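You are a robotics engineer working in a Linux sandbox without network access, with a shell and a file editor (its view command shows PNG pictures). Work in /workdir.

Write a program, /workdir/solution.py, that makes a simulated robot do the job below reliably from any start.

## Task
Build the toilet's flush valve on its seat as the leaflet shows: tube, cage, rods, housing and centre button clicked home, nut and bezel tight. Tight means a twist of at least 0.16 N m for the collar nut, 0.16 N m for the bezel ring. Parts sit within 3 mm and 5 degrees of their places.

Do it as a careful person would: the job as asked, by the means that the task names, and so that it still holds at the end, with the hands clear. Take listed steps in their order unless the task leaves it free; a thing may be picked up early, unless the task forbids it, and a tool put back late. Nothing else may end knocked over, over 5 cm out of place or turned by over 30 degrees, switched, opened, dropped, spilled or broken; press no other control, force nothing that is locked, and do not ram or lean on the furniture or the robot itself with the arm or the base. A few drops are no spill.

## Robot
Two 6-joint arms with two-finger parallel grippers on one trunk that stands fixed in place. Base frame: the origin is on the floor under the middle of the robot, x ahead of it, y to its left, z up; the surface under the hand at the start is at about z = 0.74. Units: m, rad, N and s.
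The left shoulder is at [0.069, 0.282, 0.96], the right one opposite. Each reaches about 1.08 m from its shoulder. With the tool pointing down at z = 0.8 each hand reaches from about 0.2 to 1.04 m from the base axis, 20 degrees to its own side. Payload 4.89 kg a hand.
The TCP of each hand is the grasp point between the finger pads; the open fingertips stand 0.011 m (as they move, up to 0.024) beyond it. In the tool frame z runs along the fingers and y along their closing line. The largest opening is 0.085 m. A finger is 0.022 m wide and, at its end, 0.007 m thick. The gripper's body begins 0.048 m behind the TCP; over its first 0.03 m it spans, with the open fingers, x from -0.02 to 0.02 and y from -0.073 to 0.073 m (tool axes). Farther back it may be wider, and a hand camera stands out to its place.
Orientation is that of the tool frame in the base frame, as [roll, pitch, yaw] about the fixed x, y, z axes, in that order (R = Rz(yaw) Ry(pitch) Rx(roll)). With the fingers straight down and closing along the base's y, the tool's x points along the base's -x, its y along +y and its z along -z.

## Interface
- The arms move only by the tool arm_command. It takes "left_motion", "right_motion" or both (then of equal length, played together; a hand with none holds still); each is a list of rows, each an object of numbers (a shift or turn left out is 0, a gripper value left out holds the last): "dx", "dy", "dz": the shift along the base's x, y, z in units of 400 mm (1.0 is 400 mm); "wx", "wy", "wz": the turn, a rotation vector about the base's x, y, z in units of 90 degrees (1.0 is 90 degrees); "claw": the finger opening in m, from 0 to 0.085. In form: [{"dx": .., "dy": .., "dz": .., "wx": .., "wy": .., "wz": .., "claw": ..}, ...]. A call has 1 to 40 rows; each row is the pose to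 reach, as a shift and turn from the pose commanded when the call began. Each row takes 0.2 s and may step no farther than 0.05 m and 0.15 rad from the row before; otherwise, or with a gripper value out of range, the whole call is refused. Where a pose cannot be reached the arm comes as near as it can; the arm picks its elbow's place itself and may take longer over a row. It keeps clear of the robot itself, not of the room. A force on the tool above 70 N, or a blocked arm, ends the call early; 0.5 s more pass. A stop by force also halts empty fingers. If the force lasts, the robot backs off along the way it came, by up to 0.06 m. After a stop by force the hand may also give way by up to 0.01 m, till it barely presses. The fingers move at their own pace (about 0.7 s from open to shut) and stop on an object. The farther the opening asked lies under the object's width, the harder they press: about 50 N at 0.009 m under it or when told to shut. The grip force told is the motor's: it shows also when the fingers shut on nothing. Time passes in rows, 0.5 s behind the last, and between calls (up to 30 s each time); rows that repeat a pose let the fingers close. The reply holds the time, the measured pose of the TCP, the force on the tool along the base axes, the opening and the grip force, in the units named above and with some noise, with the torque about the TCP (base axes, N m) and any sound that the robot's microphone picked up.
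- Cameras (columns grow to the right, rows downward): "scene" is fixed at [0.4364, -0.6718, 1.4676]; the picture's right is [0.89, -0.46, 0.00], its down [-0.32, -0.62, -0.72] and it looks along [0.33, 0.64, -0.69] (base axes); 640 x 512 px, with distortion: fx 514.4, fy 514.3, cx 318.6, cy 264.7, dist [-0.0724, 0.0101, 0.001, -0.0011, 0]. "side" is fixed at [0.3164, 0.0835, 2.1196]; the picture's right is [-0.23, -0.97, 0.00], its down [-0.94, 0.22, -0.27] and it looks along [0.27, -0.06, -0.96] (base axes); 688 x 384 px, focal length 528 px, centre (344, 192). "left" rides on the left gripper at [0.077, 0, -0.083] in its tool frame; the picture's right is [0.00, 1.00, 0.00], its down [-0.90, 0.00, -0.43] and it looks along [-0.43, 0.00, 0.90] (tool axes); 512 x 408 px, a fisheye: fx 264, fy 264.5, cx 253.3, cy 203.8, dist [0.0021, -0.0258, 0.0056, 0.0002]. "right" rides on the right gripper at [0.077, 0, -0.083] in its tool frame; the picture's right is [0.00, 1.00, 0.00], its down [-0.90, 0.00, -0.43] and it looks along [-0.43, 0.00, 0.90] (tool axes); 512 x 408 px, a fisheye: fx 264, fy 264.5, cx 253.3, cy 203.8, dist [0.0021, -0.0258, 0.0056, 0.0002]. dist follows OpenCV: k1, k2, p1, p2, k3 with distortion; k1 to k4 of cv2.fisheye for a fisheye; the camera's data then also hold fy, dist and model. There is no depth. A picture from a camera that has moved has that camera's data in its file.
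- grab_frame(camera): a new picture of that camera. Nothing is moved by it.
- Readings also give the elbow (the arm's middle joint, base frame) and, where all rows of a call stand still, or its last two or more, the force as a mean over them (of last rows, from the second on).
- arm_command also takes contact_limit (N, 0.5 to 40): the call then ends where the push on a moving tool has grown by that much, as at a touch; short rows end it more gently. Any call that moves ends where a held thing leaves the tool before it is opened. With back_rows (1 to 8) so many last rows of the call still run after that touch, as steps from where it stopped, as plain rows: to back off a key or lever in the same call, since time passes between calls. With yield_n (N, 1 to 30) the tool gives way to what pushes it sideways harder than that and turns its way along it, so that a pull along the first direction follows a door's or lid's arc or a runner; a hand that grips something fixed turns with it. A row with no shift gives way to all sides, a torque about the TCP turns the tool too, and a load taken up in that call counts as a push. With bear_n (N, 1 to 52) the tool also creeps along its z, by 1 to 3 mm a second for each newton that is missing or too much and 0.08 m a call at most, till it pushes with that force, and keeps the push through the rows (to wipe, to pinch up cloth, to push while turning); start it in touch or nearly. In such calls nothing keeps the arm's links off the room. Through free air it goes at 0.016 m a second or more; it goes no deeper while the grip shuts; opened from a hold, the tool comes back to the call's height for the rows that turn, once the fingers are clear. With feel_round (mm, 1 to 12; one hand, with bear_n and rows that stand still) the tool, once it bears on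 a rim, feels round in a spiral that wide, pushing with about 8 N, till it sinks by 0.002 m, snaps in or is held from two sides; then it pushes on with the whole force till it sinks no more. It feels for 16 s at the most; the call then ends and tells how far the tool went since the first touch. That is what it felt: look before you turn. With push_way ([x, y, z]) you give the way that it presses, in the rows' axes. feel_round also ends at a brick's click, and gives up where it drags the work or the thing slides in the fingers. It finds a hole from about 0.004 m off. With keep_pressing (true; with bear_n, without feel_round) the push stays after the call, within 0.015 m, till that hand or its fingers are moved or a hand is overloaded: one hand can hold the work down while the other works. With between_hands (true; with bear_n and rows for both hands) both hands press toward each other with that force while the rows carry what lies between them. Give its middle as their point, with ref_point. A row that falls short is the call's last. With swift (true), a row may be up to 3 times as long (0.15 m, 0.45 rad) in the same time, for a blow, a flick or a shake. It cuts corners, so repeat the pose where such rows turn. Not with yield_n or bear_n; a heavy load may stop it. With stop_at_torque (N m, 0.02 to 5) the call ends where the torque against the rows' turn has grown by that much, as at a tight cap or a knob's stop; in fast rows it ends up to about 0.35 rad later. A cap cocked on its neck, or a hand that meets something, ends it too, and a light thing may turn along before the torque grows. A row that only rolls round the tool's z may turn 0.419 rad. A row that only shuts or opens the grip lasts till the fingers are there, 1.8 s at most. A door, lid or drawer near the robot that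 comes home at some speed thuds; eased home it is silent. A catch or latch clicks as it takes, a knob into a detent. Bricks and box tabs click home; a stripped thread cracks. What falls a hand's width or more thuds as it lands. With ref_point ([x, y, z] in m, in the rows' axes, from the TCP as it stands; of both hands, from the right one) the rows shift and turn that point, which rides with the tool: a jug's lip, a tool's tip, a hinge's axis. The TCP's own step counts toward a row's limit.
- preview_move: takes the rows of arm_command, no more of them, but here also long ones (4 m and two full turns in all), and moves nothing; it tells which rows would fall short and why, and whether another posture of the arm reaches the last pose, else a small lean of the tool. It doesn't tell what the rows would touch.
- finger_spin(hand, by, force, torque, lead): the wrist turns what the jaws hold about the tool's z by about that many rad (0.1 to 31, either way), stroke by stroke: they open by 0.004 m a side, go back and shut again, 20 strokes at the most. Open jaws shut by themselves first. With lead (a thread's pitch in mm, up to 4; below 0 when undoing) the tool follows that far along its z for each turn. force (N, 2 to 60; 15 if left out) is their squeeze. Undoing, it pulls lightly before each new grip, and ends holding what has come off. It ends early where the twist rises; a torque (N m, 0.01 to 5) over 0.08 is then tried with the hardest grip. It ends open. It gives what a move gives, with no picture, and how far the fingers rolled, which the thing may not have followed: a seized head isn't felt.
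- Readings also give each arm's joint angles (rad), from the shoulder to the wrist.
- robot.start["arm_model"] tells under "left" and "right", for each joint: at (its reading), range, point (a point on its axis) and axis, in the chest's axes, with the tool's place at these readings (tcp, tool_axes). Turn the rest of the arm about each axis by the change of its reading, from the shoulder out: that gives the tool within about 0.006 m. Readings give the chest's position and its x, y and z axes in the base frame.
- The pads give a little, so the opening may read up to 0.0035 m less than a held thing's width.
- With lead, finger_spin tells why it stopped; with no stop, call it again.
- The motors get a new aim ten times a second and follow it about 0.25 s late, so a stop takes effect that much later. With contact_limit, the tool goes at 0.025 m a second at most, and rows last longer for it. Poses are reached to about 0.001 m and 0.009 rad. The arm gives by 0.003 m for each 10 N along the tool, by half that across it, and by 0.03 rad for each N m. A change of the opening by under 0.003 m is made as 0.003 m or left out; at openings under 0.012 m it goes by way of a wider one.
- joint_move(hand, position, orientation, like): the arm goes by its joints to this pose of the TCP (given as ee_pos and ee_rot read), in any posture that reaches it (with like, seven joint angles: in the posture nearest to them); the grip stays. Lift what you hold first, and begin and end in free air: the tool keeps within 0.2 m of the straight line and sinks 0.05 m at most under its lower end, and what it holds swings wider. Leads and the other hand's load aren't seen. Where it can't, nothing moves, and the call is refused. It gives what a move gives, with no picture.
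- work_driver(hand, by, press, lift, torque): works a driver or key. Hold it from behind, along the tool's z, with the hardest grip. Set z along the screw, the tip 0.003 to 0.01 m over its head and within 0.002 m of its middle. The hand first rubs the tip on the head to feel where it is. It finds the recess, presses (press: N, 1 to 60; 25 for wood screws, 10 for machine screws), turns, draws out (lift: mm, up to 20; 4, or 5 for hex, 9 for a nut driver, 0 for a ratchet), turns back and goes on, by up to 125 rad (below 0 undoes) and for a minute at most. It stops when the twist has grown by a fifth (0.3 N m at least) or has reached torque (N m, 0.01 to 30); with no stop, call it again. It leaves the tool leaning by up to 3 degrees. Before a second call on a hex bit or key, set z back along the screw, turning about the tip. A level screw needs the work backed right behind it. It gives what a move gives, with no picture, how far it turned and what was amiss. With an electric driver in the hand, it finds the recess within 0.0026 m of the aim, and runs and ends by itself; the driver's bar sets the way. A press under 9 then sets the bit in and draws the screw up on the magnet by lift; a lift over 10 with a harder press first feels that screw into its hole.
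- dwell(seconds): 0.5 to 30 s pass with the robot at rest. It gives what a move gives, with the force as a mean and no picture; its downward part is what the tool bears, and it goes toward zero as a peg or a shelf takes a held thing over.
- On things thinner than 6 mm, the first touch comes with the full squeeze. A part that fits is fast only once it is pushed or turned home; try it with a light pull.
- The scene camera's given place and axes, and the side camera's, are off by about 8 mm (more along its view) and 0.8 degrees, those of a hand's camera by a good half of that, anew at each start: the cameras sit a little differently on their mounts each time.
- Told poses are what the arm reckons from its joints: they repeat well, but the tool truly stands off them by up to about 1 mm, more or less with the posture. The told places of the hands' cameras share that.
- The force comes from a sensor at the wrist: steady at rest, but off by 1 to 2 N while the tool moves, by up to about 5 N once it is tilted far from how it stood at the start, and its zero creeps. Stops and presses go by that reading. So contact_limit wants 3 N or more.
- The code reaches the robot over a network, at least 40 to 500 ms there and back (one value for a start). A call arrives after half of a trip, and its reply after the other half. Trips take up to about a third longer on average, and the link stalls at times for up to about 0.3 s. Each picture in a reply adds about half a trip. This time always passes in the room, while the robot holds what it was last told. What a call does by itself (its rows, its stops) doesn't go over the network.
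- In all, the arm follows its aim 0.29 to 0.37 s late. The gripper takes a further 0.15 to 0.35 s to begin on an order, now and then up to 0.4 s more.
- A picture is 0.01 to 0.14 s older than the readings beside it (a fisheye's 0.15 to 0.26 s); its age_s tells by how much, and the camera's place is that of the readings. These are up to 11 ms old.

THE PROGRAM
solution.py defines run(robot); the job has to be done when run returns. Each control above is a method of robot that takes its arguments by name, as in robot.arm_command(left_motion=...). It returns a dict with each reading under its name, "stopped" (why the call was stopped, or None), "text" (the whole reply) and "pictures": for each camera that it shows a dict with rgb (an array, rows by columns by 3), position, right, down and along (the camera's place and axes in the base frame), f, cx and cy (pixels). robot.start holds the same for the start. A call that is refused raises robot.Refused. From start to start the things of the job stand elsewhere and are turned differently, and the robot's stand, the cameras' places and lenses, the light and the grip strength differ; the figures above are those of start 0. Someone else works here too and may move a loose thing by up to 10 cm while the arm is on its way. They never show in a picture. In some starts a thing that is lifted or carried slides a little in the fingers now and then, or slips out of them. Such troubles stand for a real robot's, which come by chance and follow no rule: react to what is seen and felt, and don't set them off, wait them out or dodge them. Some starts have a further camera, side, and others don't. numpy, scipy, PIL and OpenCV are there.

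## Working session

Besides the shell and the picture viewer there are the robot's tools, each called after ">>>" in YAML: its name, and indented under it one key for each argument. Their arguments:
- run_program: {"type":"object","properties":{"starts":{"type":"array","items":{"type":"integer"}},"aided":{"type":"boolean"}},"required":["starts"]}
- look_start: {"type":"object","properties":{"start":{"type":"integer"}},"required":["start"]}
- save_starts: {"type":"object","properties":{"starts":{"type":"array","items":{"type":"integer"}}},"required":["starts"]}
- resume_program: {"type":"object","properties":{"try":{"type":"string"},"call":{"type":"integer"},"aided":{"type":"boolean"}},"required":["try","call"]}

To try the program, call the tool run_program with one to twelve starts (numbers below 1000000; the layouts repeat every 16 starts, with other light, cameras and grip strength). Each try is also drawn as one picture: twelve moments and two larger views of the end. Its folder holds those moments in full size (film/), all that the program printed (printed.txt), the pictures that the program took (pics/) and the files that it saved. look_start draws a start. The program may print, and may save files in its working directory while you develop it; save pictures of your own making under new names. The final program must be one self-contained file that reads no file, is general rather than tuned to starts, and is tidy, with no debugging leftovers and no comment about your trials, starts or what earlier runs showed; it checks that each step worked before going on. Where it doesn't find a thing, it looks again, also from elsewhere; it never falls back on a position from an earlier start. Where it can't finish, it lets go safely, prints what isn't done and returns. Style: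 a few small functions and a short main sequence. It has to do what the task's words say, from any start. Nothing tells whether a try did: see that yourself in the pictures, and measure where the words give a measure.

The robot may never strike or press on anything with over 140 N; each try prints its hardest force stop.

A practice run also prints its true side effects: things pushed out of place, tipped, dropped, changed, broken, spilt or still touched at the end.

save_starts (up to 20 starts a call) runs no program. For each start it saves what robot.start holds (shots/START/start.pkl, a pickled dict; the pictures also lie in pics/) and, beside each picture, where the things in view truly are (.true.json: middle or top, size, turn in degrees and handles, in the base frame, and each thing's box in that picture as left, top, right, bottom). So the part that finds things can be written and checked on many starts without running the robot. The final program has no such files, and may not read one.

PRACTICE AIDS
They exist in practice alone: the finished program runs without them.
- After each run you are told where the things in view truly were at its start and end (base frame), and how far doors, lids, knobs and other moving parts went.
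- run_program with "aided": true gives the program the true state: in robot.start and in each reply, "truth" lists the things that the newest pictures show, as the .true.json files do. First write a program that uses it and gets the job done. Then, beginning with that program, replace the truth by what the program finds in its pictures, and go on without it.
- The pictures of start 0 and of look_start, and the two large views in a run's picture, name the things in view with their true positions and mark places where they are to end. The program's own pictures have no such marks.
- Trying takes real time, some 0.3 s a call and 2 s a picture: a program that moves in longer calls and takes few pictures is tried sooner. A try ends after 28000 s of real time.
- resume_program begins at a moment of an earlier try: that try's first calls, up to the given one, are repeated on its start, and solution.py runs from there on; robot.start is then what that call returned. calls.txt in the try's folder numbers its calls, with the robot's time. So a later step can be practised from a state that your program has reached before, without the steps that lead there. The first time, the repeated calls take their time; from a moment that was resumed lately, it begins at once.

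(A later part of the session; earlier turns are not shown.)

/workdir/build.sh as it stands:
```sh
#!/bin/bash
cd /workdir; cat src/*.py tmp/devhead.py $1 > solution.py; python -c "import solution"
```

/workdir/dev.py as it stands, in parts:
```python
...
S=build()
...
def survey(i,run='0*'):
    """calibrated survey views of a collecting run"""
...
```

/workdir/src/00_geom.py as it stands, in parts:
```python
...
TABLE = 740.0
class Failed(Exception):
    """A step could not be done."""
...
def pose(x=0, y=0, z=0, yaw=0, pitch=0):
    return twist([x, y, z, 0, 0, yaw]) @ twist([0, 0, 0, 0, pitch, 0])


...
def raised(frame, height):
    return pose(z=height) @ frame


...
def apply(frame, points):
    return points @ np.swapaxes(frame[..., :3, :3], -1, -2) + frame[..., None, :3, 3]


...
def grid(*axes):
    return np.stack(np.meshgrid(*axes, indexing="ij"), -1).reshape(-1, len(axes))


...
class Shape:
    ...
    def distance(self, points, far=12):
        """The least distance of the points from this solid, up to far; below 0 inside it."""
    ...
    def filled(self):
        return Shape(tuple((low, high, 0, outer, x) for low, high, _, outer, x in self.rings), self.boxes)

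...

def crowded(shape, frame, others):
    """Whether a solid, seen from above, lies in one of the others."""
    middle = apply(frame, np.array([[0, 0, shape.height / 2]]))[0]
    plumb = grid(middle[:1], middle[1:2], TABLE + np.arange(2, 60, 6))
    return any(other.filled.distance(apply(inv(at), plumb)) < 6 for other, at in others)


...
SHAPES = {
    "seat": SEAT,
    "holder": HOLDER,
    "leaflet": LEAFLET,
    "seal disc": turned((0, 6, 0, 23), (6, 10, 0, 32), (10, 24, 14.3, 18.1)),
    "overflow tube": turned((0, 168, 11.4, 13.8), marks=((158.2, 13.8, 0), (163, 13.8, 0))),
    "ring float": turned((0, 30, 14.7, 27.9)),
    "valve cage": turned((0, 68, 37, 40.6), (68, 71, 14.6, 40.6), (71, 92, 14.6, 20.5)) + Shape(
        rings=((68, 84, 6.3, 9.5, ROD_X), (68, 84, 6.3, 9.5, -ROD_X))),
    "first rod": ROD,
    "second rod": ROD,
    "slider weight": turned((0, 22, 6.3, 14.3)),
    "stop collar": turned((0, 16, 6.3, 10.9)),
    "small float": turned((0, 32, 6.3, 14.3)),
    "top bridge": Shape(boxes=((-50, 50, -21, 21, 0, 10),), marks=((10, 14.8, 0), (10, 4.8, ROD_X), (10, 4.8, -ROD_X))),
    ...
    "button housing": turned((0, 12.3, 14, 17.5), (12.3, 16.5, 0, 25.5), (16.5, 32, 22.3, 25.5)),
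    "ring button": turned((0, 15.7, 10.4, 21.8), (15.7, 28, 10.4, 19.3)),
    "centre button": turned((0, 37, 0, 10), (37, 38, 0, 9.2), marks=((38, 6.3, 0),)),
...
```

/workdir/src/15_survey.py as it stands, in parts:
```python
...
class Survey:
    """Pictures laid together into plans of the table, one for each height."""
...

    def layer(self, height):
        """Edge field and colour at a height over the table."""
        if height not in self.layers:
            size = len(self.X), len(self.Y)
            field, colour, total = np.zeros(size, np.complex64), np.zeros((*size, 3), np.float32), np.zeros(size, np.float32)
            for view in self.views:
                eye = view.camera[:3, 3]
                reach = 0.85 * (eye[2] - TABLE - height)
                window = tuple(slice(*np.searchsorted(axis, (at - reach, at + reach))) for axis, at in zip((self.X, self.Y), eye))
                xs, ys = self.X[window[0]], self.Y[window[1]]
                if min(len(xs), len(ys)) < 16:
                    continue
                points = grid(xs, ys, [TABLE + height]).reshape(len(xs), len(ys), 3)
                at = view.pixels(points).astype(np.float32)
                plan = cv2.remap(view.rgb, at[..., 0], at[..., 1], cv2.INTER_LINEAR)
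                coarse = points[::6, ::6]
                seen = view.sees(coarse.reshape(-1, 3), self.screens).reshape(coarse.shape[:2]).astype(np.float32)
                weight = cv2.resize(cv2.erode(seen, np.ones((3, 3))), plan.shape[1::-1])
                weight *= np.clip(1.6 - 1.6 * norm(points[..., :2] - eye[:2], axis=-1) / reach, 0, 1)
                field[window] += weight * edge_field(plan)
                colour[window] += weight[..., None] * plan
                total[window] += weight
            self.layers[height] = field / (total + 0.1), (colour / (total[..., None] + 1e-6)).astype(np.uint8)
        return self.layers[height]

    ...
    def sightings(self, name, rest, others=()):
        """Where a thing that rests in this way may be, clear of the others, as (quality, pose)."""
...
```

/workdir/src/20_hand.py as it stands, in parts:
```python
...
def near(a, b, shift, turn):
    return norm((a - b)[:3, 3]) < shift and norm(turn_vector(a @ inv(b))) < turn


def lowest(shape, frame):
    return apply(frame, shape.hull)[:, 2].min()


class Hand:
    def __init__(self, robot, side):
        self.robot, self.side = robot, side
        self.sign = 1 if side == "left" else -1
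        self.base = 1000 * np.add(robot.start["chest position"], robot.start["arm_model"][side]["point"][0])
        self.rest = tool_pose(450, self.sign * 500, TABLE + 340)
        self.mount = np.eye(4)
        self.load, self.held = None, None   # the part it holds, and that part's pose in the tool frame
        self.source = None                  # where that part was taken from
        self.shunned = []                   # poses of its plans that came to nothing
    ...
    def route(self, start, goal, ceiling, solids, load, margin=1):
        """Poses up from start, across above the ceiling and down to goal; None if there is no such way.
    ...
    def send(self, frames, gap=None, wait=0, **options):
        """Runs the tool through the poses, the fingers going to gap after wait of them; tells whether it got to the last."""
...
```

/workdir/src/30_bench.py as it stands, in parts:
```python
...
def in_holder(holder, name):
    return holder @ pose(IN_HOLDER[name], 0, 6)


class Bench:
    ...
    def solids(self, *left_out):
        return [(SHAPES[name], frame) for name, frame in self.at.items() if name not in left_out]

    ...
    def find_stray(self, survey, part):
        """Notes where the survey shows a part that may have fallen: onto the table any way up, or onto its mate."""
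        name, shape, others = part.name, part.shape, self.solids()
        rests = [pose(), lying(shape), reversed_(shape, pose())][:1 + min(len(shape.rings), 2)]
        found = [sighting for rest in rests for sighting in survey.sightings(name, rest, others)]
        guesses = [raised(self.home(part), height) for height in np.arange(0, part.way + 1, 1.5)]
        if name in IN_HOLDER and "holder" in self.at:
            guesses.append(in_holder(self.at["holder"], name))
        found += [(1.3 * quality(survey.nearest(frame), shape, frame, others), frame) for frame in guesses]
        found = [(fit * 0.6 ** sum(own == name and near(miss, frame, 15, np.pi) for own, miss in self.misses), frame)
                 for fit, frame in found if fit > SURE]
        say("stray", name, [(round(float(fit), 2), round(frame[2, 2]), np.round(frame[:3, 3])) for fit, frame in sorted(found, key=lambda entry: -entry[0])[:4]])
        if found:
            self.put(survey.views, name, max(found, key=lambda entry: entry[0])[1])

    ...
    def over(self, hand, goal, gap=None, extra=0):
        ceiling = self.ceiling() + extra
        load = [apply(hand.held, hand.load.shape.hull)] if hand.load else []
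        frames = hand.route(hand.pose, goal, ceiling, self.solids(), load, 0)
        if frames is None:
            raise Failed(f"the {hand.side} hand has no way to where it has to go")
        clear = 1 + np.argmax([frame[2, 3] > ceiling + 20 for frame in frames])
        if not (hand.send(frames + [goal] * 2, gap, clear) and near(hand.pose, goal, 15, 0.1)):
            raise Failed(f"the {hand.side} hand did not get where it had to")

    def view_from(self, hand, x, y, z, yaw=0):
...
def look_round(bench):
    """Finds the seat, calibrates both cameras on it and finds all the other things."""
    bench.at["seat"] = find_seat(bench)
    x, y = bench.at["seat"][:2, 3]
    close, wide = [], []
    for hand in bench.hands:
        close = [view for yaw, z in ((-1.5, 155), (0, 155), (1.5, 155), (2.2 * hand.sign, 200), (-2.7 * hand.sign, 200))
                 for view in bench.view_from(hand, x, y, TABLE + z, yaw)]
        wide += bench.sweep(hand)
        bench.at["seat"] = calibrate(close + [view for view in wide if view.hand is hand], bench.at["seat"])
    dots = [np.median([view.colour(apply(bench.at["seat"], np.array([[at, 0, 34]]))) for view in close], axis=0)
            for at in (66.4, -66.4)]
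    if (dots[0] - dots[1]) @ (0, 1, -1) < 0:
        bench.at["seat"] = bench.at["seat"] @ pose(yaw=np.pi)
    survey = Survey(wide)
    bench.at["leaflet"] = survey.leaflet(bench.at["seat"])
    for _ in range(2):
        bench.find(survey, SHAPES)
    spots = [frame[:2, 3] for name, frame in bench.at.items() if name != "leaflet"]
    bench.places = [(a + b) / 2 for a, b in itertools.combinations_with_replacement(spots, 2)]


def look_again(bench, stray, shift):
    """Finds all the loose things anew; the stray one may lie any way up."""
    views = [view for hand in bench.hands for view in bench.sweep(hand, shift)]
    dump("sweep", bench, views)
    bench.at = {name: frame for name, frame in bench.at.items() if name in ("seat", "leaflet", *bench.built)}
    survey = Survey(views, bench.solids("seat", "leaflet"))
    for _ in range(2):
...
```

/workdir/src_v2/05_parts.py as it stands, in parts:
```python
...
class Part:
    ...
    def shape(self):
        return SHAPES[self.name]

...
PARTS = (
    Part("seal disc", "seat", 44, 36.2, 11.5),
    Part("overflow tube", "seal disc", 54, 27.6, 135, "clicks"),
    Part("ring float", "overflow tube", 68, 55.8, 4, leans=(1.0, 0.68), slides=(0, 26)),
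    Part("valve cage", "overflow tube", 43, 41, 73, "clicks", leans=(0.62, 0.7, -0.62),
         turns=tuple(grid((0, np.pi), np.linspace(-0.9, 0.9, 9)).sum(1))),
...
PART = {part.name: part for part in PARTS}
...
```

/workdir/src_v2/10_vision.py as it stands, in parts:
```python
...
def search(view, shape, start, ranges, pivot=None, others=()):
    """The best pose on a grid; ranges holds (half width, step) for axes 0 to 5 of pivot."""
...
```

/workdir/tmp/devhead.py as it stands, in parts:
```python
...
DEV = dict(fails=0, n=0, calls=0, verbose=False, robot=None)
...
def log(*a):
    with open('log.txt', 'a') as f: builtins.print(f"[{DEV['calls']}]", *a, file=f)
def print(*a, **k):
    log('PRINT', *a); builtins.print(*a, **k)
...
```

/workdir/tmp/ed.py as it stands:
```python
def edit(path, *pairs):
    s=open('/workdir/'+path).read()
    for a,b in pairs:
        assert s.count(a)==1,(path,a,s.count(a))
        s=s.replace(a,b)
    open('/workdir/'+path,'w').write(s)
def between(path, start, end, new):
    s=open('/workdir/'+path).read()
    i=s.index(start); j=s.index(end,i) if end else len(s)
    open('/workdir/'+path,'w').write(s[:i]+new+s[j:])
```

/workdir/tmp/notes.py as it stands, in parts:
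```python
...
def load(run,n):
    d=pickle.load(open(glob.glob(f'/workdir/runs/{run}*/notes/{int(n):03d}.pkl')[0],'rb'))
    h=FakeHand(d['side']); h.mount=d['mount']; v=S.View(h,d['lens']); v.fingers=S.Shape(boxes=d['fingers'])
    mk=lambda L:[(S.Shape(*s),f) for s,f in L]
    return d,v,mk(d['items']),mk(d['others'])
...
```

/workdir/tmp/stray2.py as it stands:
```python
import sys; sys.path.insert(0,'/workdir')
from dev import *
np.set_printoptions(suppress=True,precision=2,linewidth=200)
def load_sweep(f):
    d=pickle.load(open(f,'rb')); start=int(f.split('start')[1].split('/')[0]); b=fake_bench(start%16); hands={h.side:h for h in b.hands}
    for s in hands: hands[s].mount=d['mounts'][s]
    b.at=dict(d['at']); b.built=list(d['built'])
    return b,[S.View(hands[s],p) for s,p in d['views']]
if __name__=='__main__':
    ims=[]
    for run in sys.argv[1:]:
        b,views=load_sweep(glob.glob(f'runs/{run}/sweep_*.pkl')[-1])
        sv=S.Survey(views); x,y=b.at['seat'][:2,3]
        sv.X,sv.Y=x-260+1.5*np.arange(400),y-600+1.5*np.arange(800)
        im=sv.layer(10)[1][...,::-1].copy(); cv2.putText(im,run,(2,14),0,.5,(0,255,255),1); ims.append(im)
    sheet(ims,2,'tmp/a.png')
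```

View /workdir/tmp/a.png

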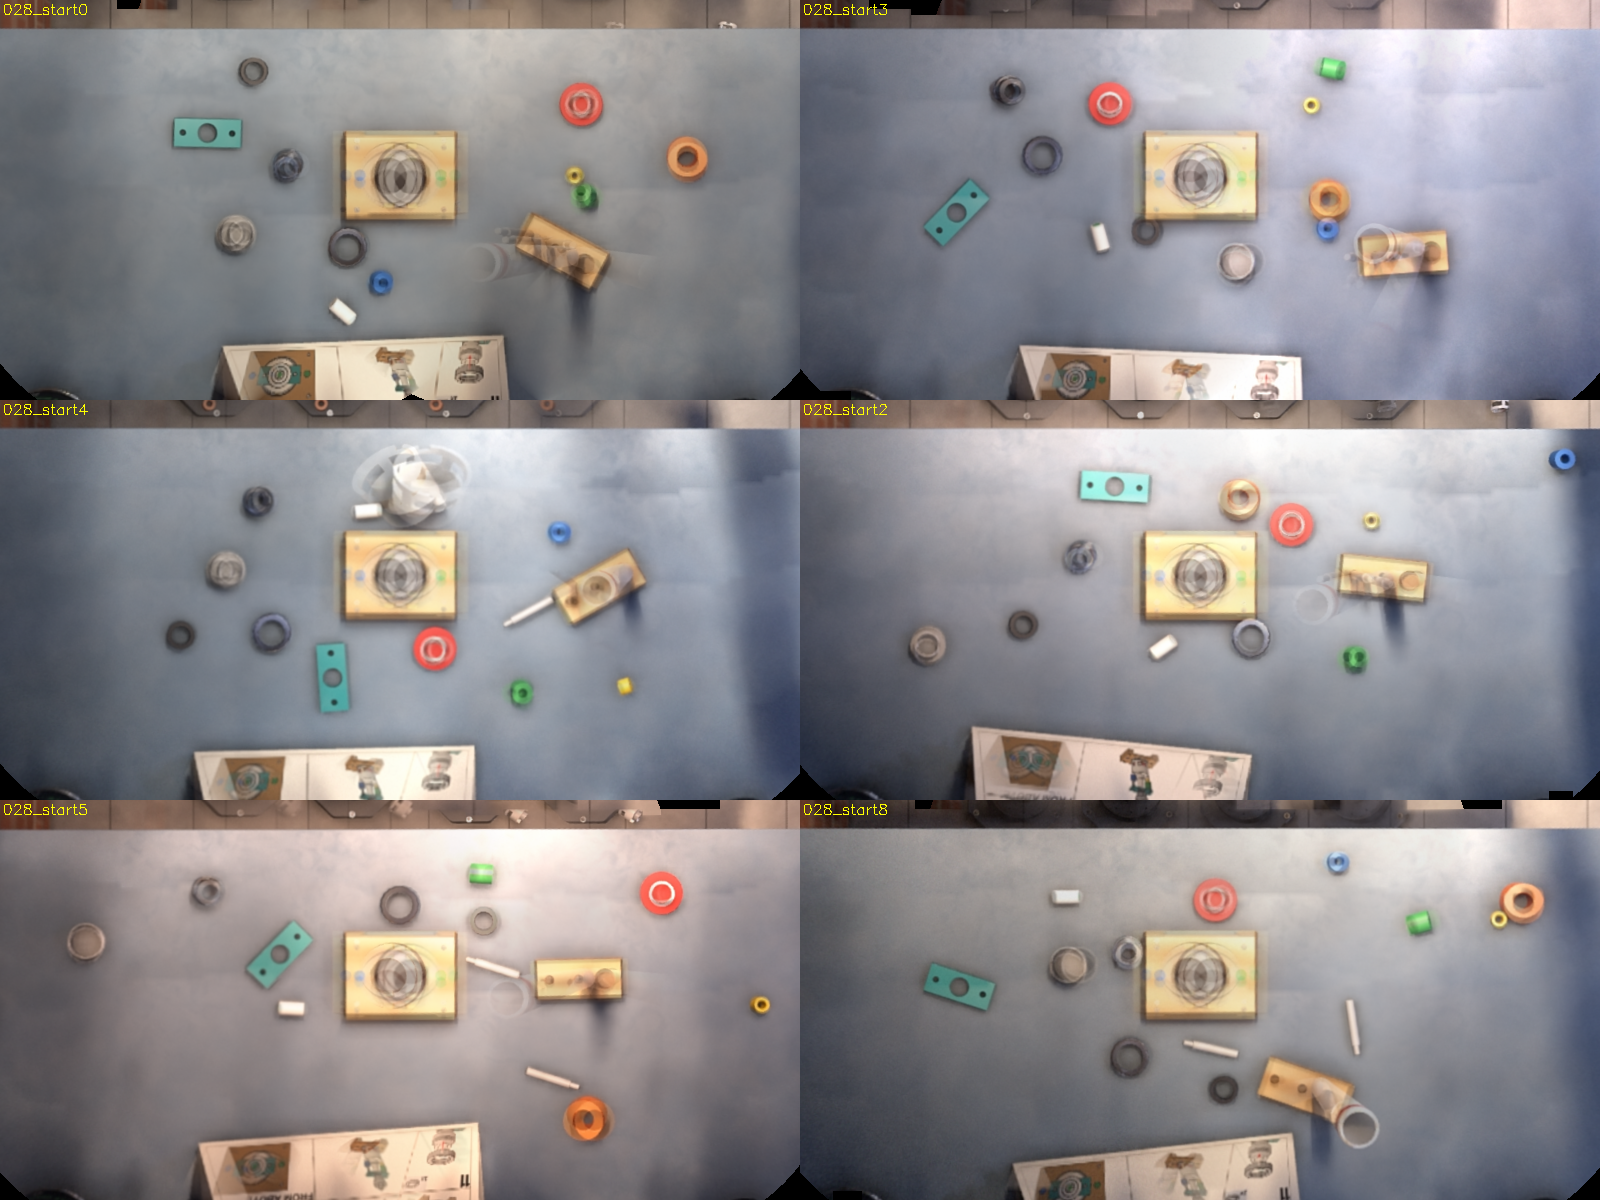

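```bash
cd /workdir && python - <<'E'
import sys; sys.path.insert(0,'tmp')
from ed import *
between('src/00_geom.py','def crowded(','SEAT = ','''def lowest(shape, frame):
    return apply(frame, shape.hull)[:, 2].min()


def misplaced(shape, frame, others):
    """Whether a solid, seen from above, lies in one of the others, or else hangs in the air."""
    x, y, base = *(frame @ (0, 0, shape.height / 2, 1))[:2], lowest(shape, frame)
    inside, borne = (any(other.filled.distance(apply(inv(at), grid([x], [y], base + heights))) < within for other, at in others)
                     for heights, within in ((np.arange(8, 60, 6), 6), (np.array([-3]), 0)))
    return inside or base > TABLE + 10 and not borne


''')
edit('src/20_hand.py',('''def lowest(shape, frame):
    return apply(frame, shape.hull)[:, 2].min()


''',''))
edit('src/15_survey.py',('crowded(','misplaced('),
('''    def layer(self, height):''','''    def around(self, frame):
        """The same pictures, with plans only of the surroundings of a thing."""
        cut = Survey(self.views, self.screens)
        cut.X, cut.Y = (at + np.arange(-130, 130, self.STEP) for at in frame[:2, 3])
        return cut

    def layer(self, height):'''))
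edit('src/30_bench.py',('crowded(','misplaced('),
('''        """Notes where the survey shows a part that may have fallen: onto the table any way up, or onto its mate."""''',
 '''        """Notes where the survey shows a part that may have fallen: any way up onto something flat, or onto its mate."""'''),
('''        found = [sighting for rest in rests for sighting in survey.sightings(name, rest, others)]
''','''        floors = [(survey, 0)] + [(survey.around(self.at[own]), SHAPES[own].boxes[0][5]) for own in ("seat", "holder") if own in self.at]
        found = [sighting for (plan, height), rest in itertools.product(floors, rests)
                 for sighting in plan.sightings(name, raised(rest, height), others)]
'''),
('''            guesses.append(in_holder(self.at["holder"], name))
''','''            guesses += [in_holder(self.at["holder"] @ pose(yaw=yaw), name) for yaw in (0, np.pi)]
'''),
('''        frames = hand.route(hand.pose, goal, ceiling, self.solids(), load, 0)
        if frames is None:
            raise Failed(f"the {hand.side} hand has no way to where it has to go")
        clear = 1 + np.argmax([frame[2, 3] > ceiling + 20 for frame in frames])
        if not (hand.send(frames + [goal] * 2, gap, clear) and near(hand.pose, goal, 15, 0.1)):
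            raise Failed(f"the {hand.side} hand did not get where it had to")
''','''        for _ in range(2):
            frames = hand.route(hand.pose, goal, ceiling, self.solids(), load, 0)
            if frames is None:
                break
            clear = 1 + np.argmax([frame[2, 3] > ceiling + 20 for frame in frames])
            dev_drop(hand, frames)
            if hand.send(frames + [goal] * 2, gap, clear) and near(hand.pose, goal, 15, 0.1):
                return
            if re.search("force|blocked", str(hand.reply["stopped"])):
                break
        raise Failed(f"the {hand.side} hand did not get where it had to")
'''))
E
cat >> tmp/devhead.py <<'E'
def dev_drop(hand, frames):
    share = hand.load and DEV.get('drop', {}).pop(hand.load.name, None)
    if share:
        k = max(int(share * len(frames)), 1); name = hand.load.name
        log('DROP', name, 'at', np.round((frames[k - 1] @ hand.held)[:3, 3]))
        hand.load = None
        hand.send(frames[:k + 4], hand.gap + 9, max(k - 2, 0))
        raise Failed(f"the {name} was dropped on purpose")
E
cat > tmp/dropbuild.py <<'E'

_run = run
def run(robot):
    start = int(os.getcwd().split('start')[-1]); rng = np.random.default_rng(start)
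    DEV['drop'] = {p.name: rng.uniform(0.08, 0.97) for p in PARTS[start % 3::3] if p.name != 'valve cage'}; DEV['most'] = 14
    _run(robot)
E
cat > tmp/g.py <<'E'
import sys; sys.path.insert(0,'/workdir'); sys.path.insert(0,'/workdir/tmp')
from stray2 import *
S.say=lambda *a:print(*[str(x).replace('array','') for x in a],flush=True)
for run,names in ((('028_start1',('overflow tube','first rod','ring float','stop collar')),('028_start6',('overflow tube','first rod','second rod','valve cage'))),(('028_start7',('overflow tube','first rod','second rod','ring float','small float')),('028_start8',('overflow tube','first rod','ring button','small float'))))[int(sys.argv[1])]:
    b,views=load_sweep(glob.glob(f'runs/{run}/sweep_*.pkl')[0]); sv=S.Survey(views,b.solids('seat','leaflet'))
    tr=pickle.load(open(f'runs/{run}/drops.pkl','rb'))['truth']
    for n in names:
        t=time.time(); b.find_stray(sv,S.PART[n]); print('   ',run,tr.get(n,{}).get('centre'),tr.get(n,{}).get('tilt'),round(time.time()-t))
E
(python tmp/g.py 0 > tmp/o1 & python tmp/g.py 1 > tmp/o2; wait); cat tmp/o1 tmp/o2
```

```text
stray overflow tube [(0.7, 1, ([579., 452., 762.])), (0.24, 0, ([338., 391., 754.])), (0.24, 0, ([338., 380., 754.])), (0.23, 0, ([ 338., -499.,  754.]))]
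    028_start1 [0.58, 0.453, 0.846] 0 34
stray first rod [(0.49, 1, ([593., 403., 762.])), (0.41, 1, ([606., 389., 746.])), (0.32, -1, ([593., 403., 845.])), (0.26, 0, ([ 345., -251.,  746.]))]
    028_start1 None None 16
stray ring float [(0.62, 0, ([788., 234., 768.])), (0.29, 1, ([473., 325., 740.])), (0.23, 0, ([539.,   9., 802.])), (0.21, 0, ([ 326., -455.,  768.]))]
    028_start1 [0.802, 0.24, 0.768] 90 19
stray stop collar [(0.47, 0, ([742., 273., 751.])), (0.33, 0, ([ 551., -213.,  751.])), (0.33, 0, ([553., 471., 773.])), (0.29, 0, ([567., 477., 773.]))]
    028_start1 [0.748, 0.28, 0.751] 90 8
stray overflow tube [(0.34, 0, ([786., 379., 754.])), (0.26, 0, ([762., 370., 754.])), (0.26, 0, ([809., 394., 754.])), (0.24, 0, ([440., 392., 754.]))]
    028_start6 [0.747, 0.453, 0.768] 100 31
stray first rod [(0.39, 1, ([771., 316., 762.])), (0.3, 0, ([730., 245., 746.])), (0.27, 0, ([746.,  95., 746.])), (0.27, 0, ([746.,  93., 746.]))]
    028_start6 None None 15
stray second rod [(0.3, 0, ([730., 245., 746.])), (0.27, 0, ([746.,  95., 746.])), (0.27, 0, ([746.,  93., 746.])), (0.24, 0, ([745.,  81., 746.]))]
    028_start6 None None 13
stray valve cage [(0.31, -1, ([804., 259., 832.]))]
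    028_start6 [0.803, 0.261, 0.787] 177 101
stray overflow tube [(0.3, 1, ([781., 301., 762.])), (0.21, 0, ([ 487., -551.,  754.])), (0.21, 0, ([490., 341., 754.])), (0.17, 0, ([490.,  45., 754.]))]
    028_start7 [0.78, 0.298, 0.846] 0 34
stray first rod [(0.42, 1, ([763., 258., 762.])), (0.37, 0, ([648., 174., 746.])), (0.3, -1, ([761., 257., 845.])), (0.29, 0, ([656., 243., 746.]))]
    028_start7 None None 15
stray second rod [(0.37, 0, ([648., 174., 746.])), (0.29, 0, ([656., 243., 746.])), (0.25, -1, ([757., 299., 845.])), (0.21, 0, ([662.,  45., 780.]))]
    028_start7 None None 15
stray ring float [(0.58, 0, ([682., 459., 768.])), (0.37, 0, ([762., 266., 790.])), (0.36, 0, ([672., 453., 768.])), (0.36, 0, ([751., 243., 790.]))]
    028_start7 [0.673, 0.472, 0.768] 90 19
stray small float [(0.5, 0, ([689., 398., 754.]))]
    028_start7 [0.684, 0.413, 0.755] 90 9
stray overflow tube [(0.55, 1, ([688., 228., 762.])), (0.26, 0, ([289., 350., 754.])), (0.25, 0, ([289., 339., 754.])), (0.23, 0, ([289., 361., 754.]))]
    028_start8 None None 31
stray first rod [(0.33, 0, ([641., 106., 746.])), (0.26, 0, ([559., 273., 746.])), (0.26, -1, ([676., 246., 845.])), (0.25, 0, ([626.,  38., 746.]))]
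    028_start8 None None 14
stray ring button [(0.43, 1, ([486., -59., 740.])), (0.4, -1, ([ 507., -145.,  768.])), (0.34, -1, ([487., -60., 768.])), (0.3, -1, ([413.,  72., 768.]))]
    028_start8 None None 36
stray small float [(0.48, 0, ([448., 364., 754.]))]
    028_start8 None None 9
```

```bash
cd /workdir && ./build.sh tmp/dropbuild.py
```

```text
(no output)
```

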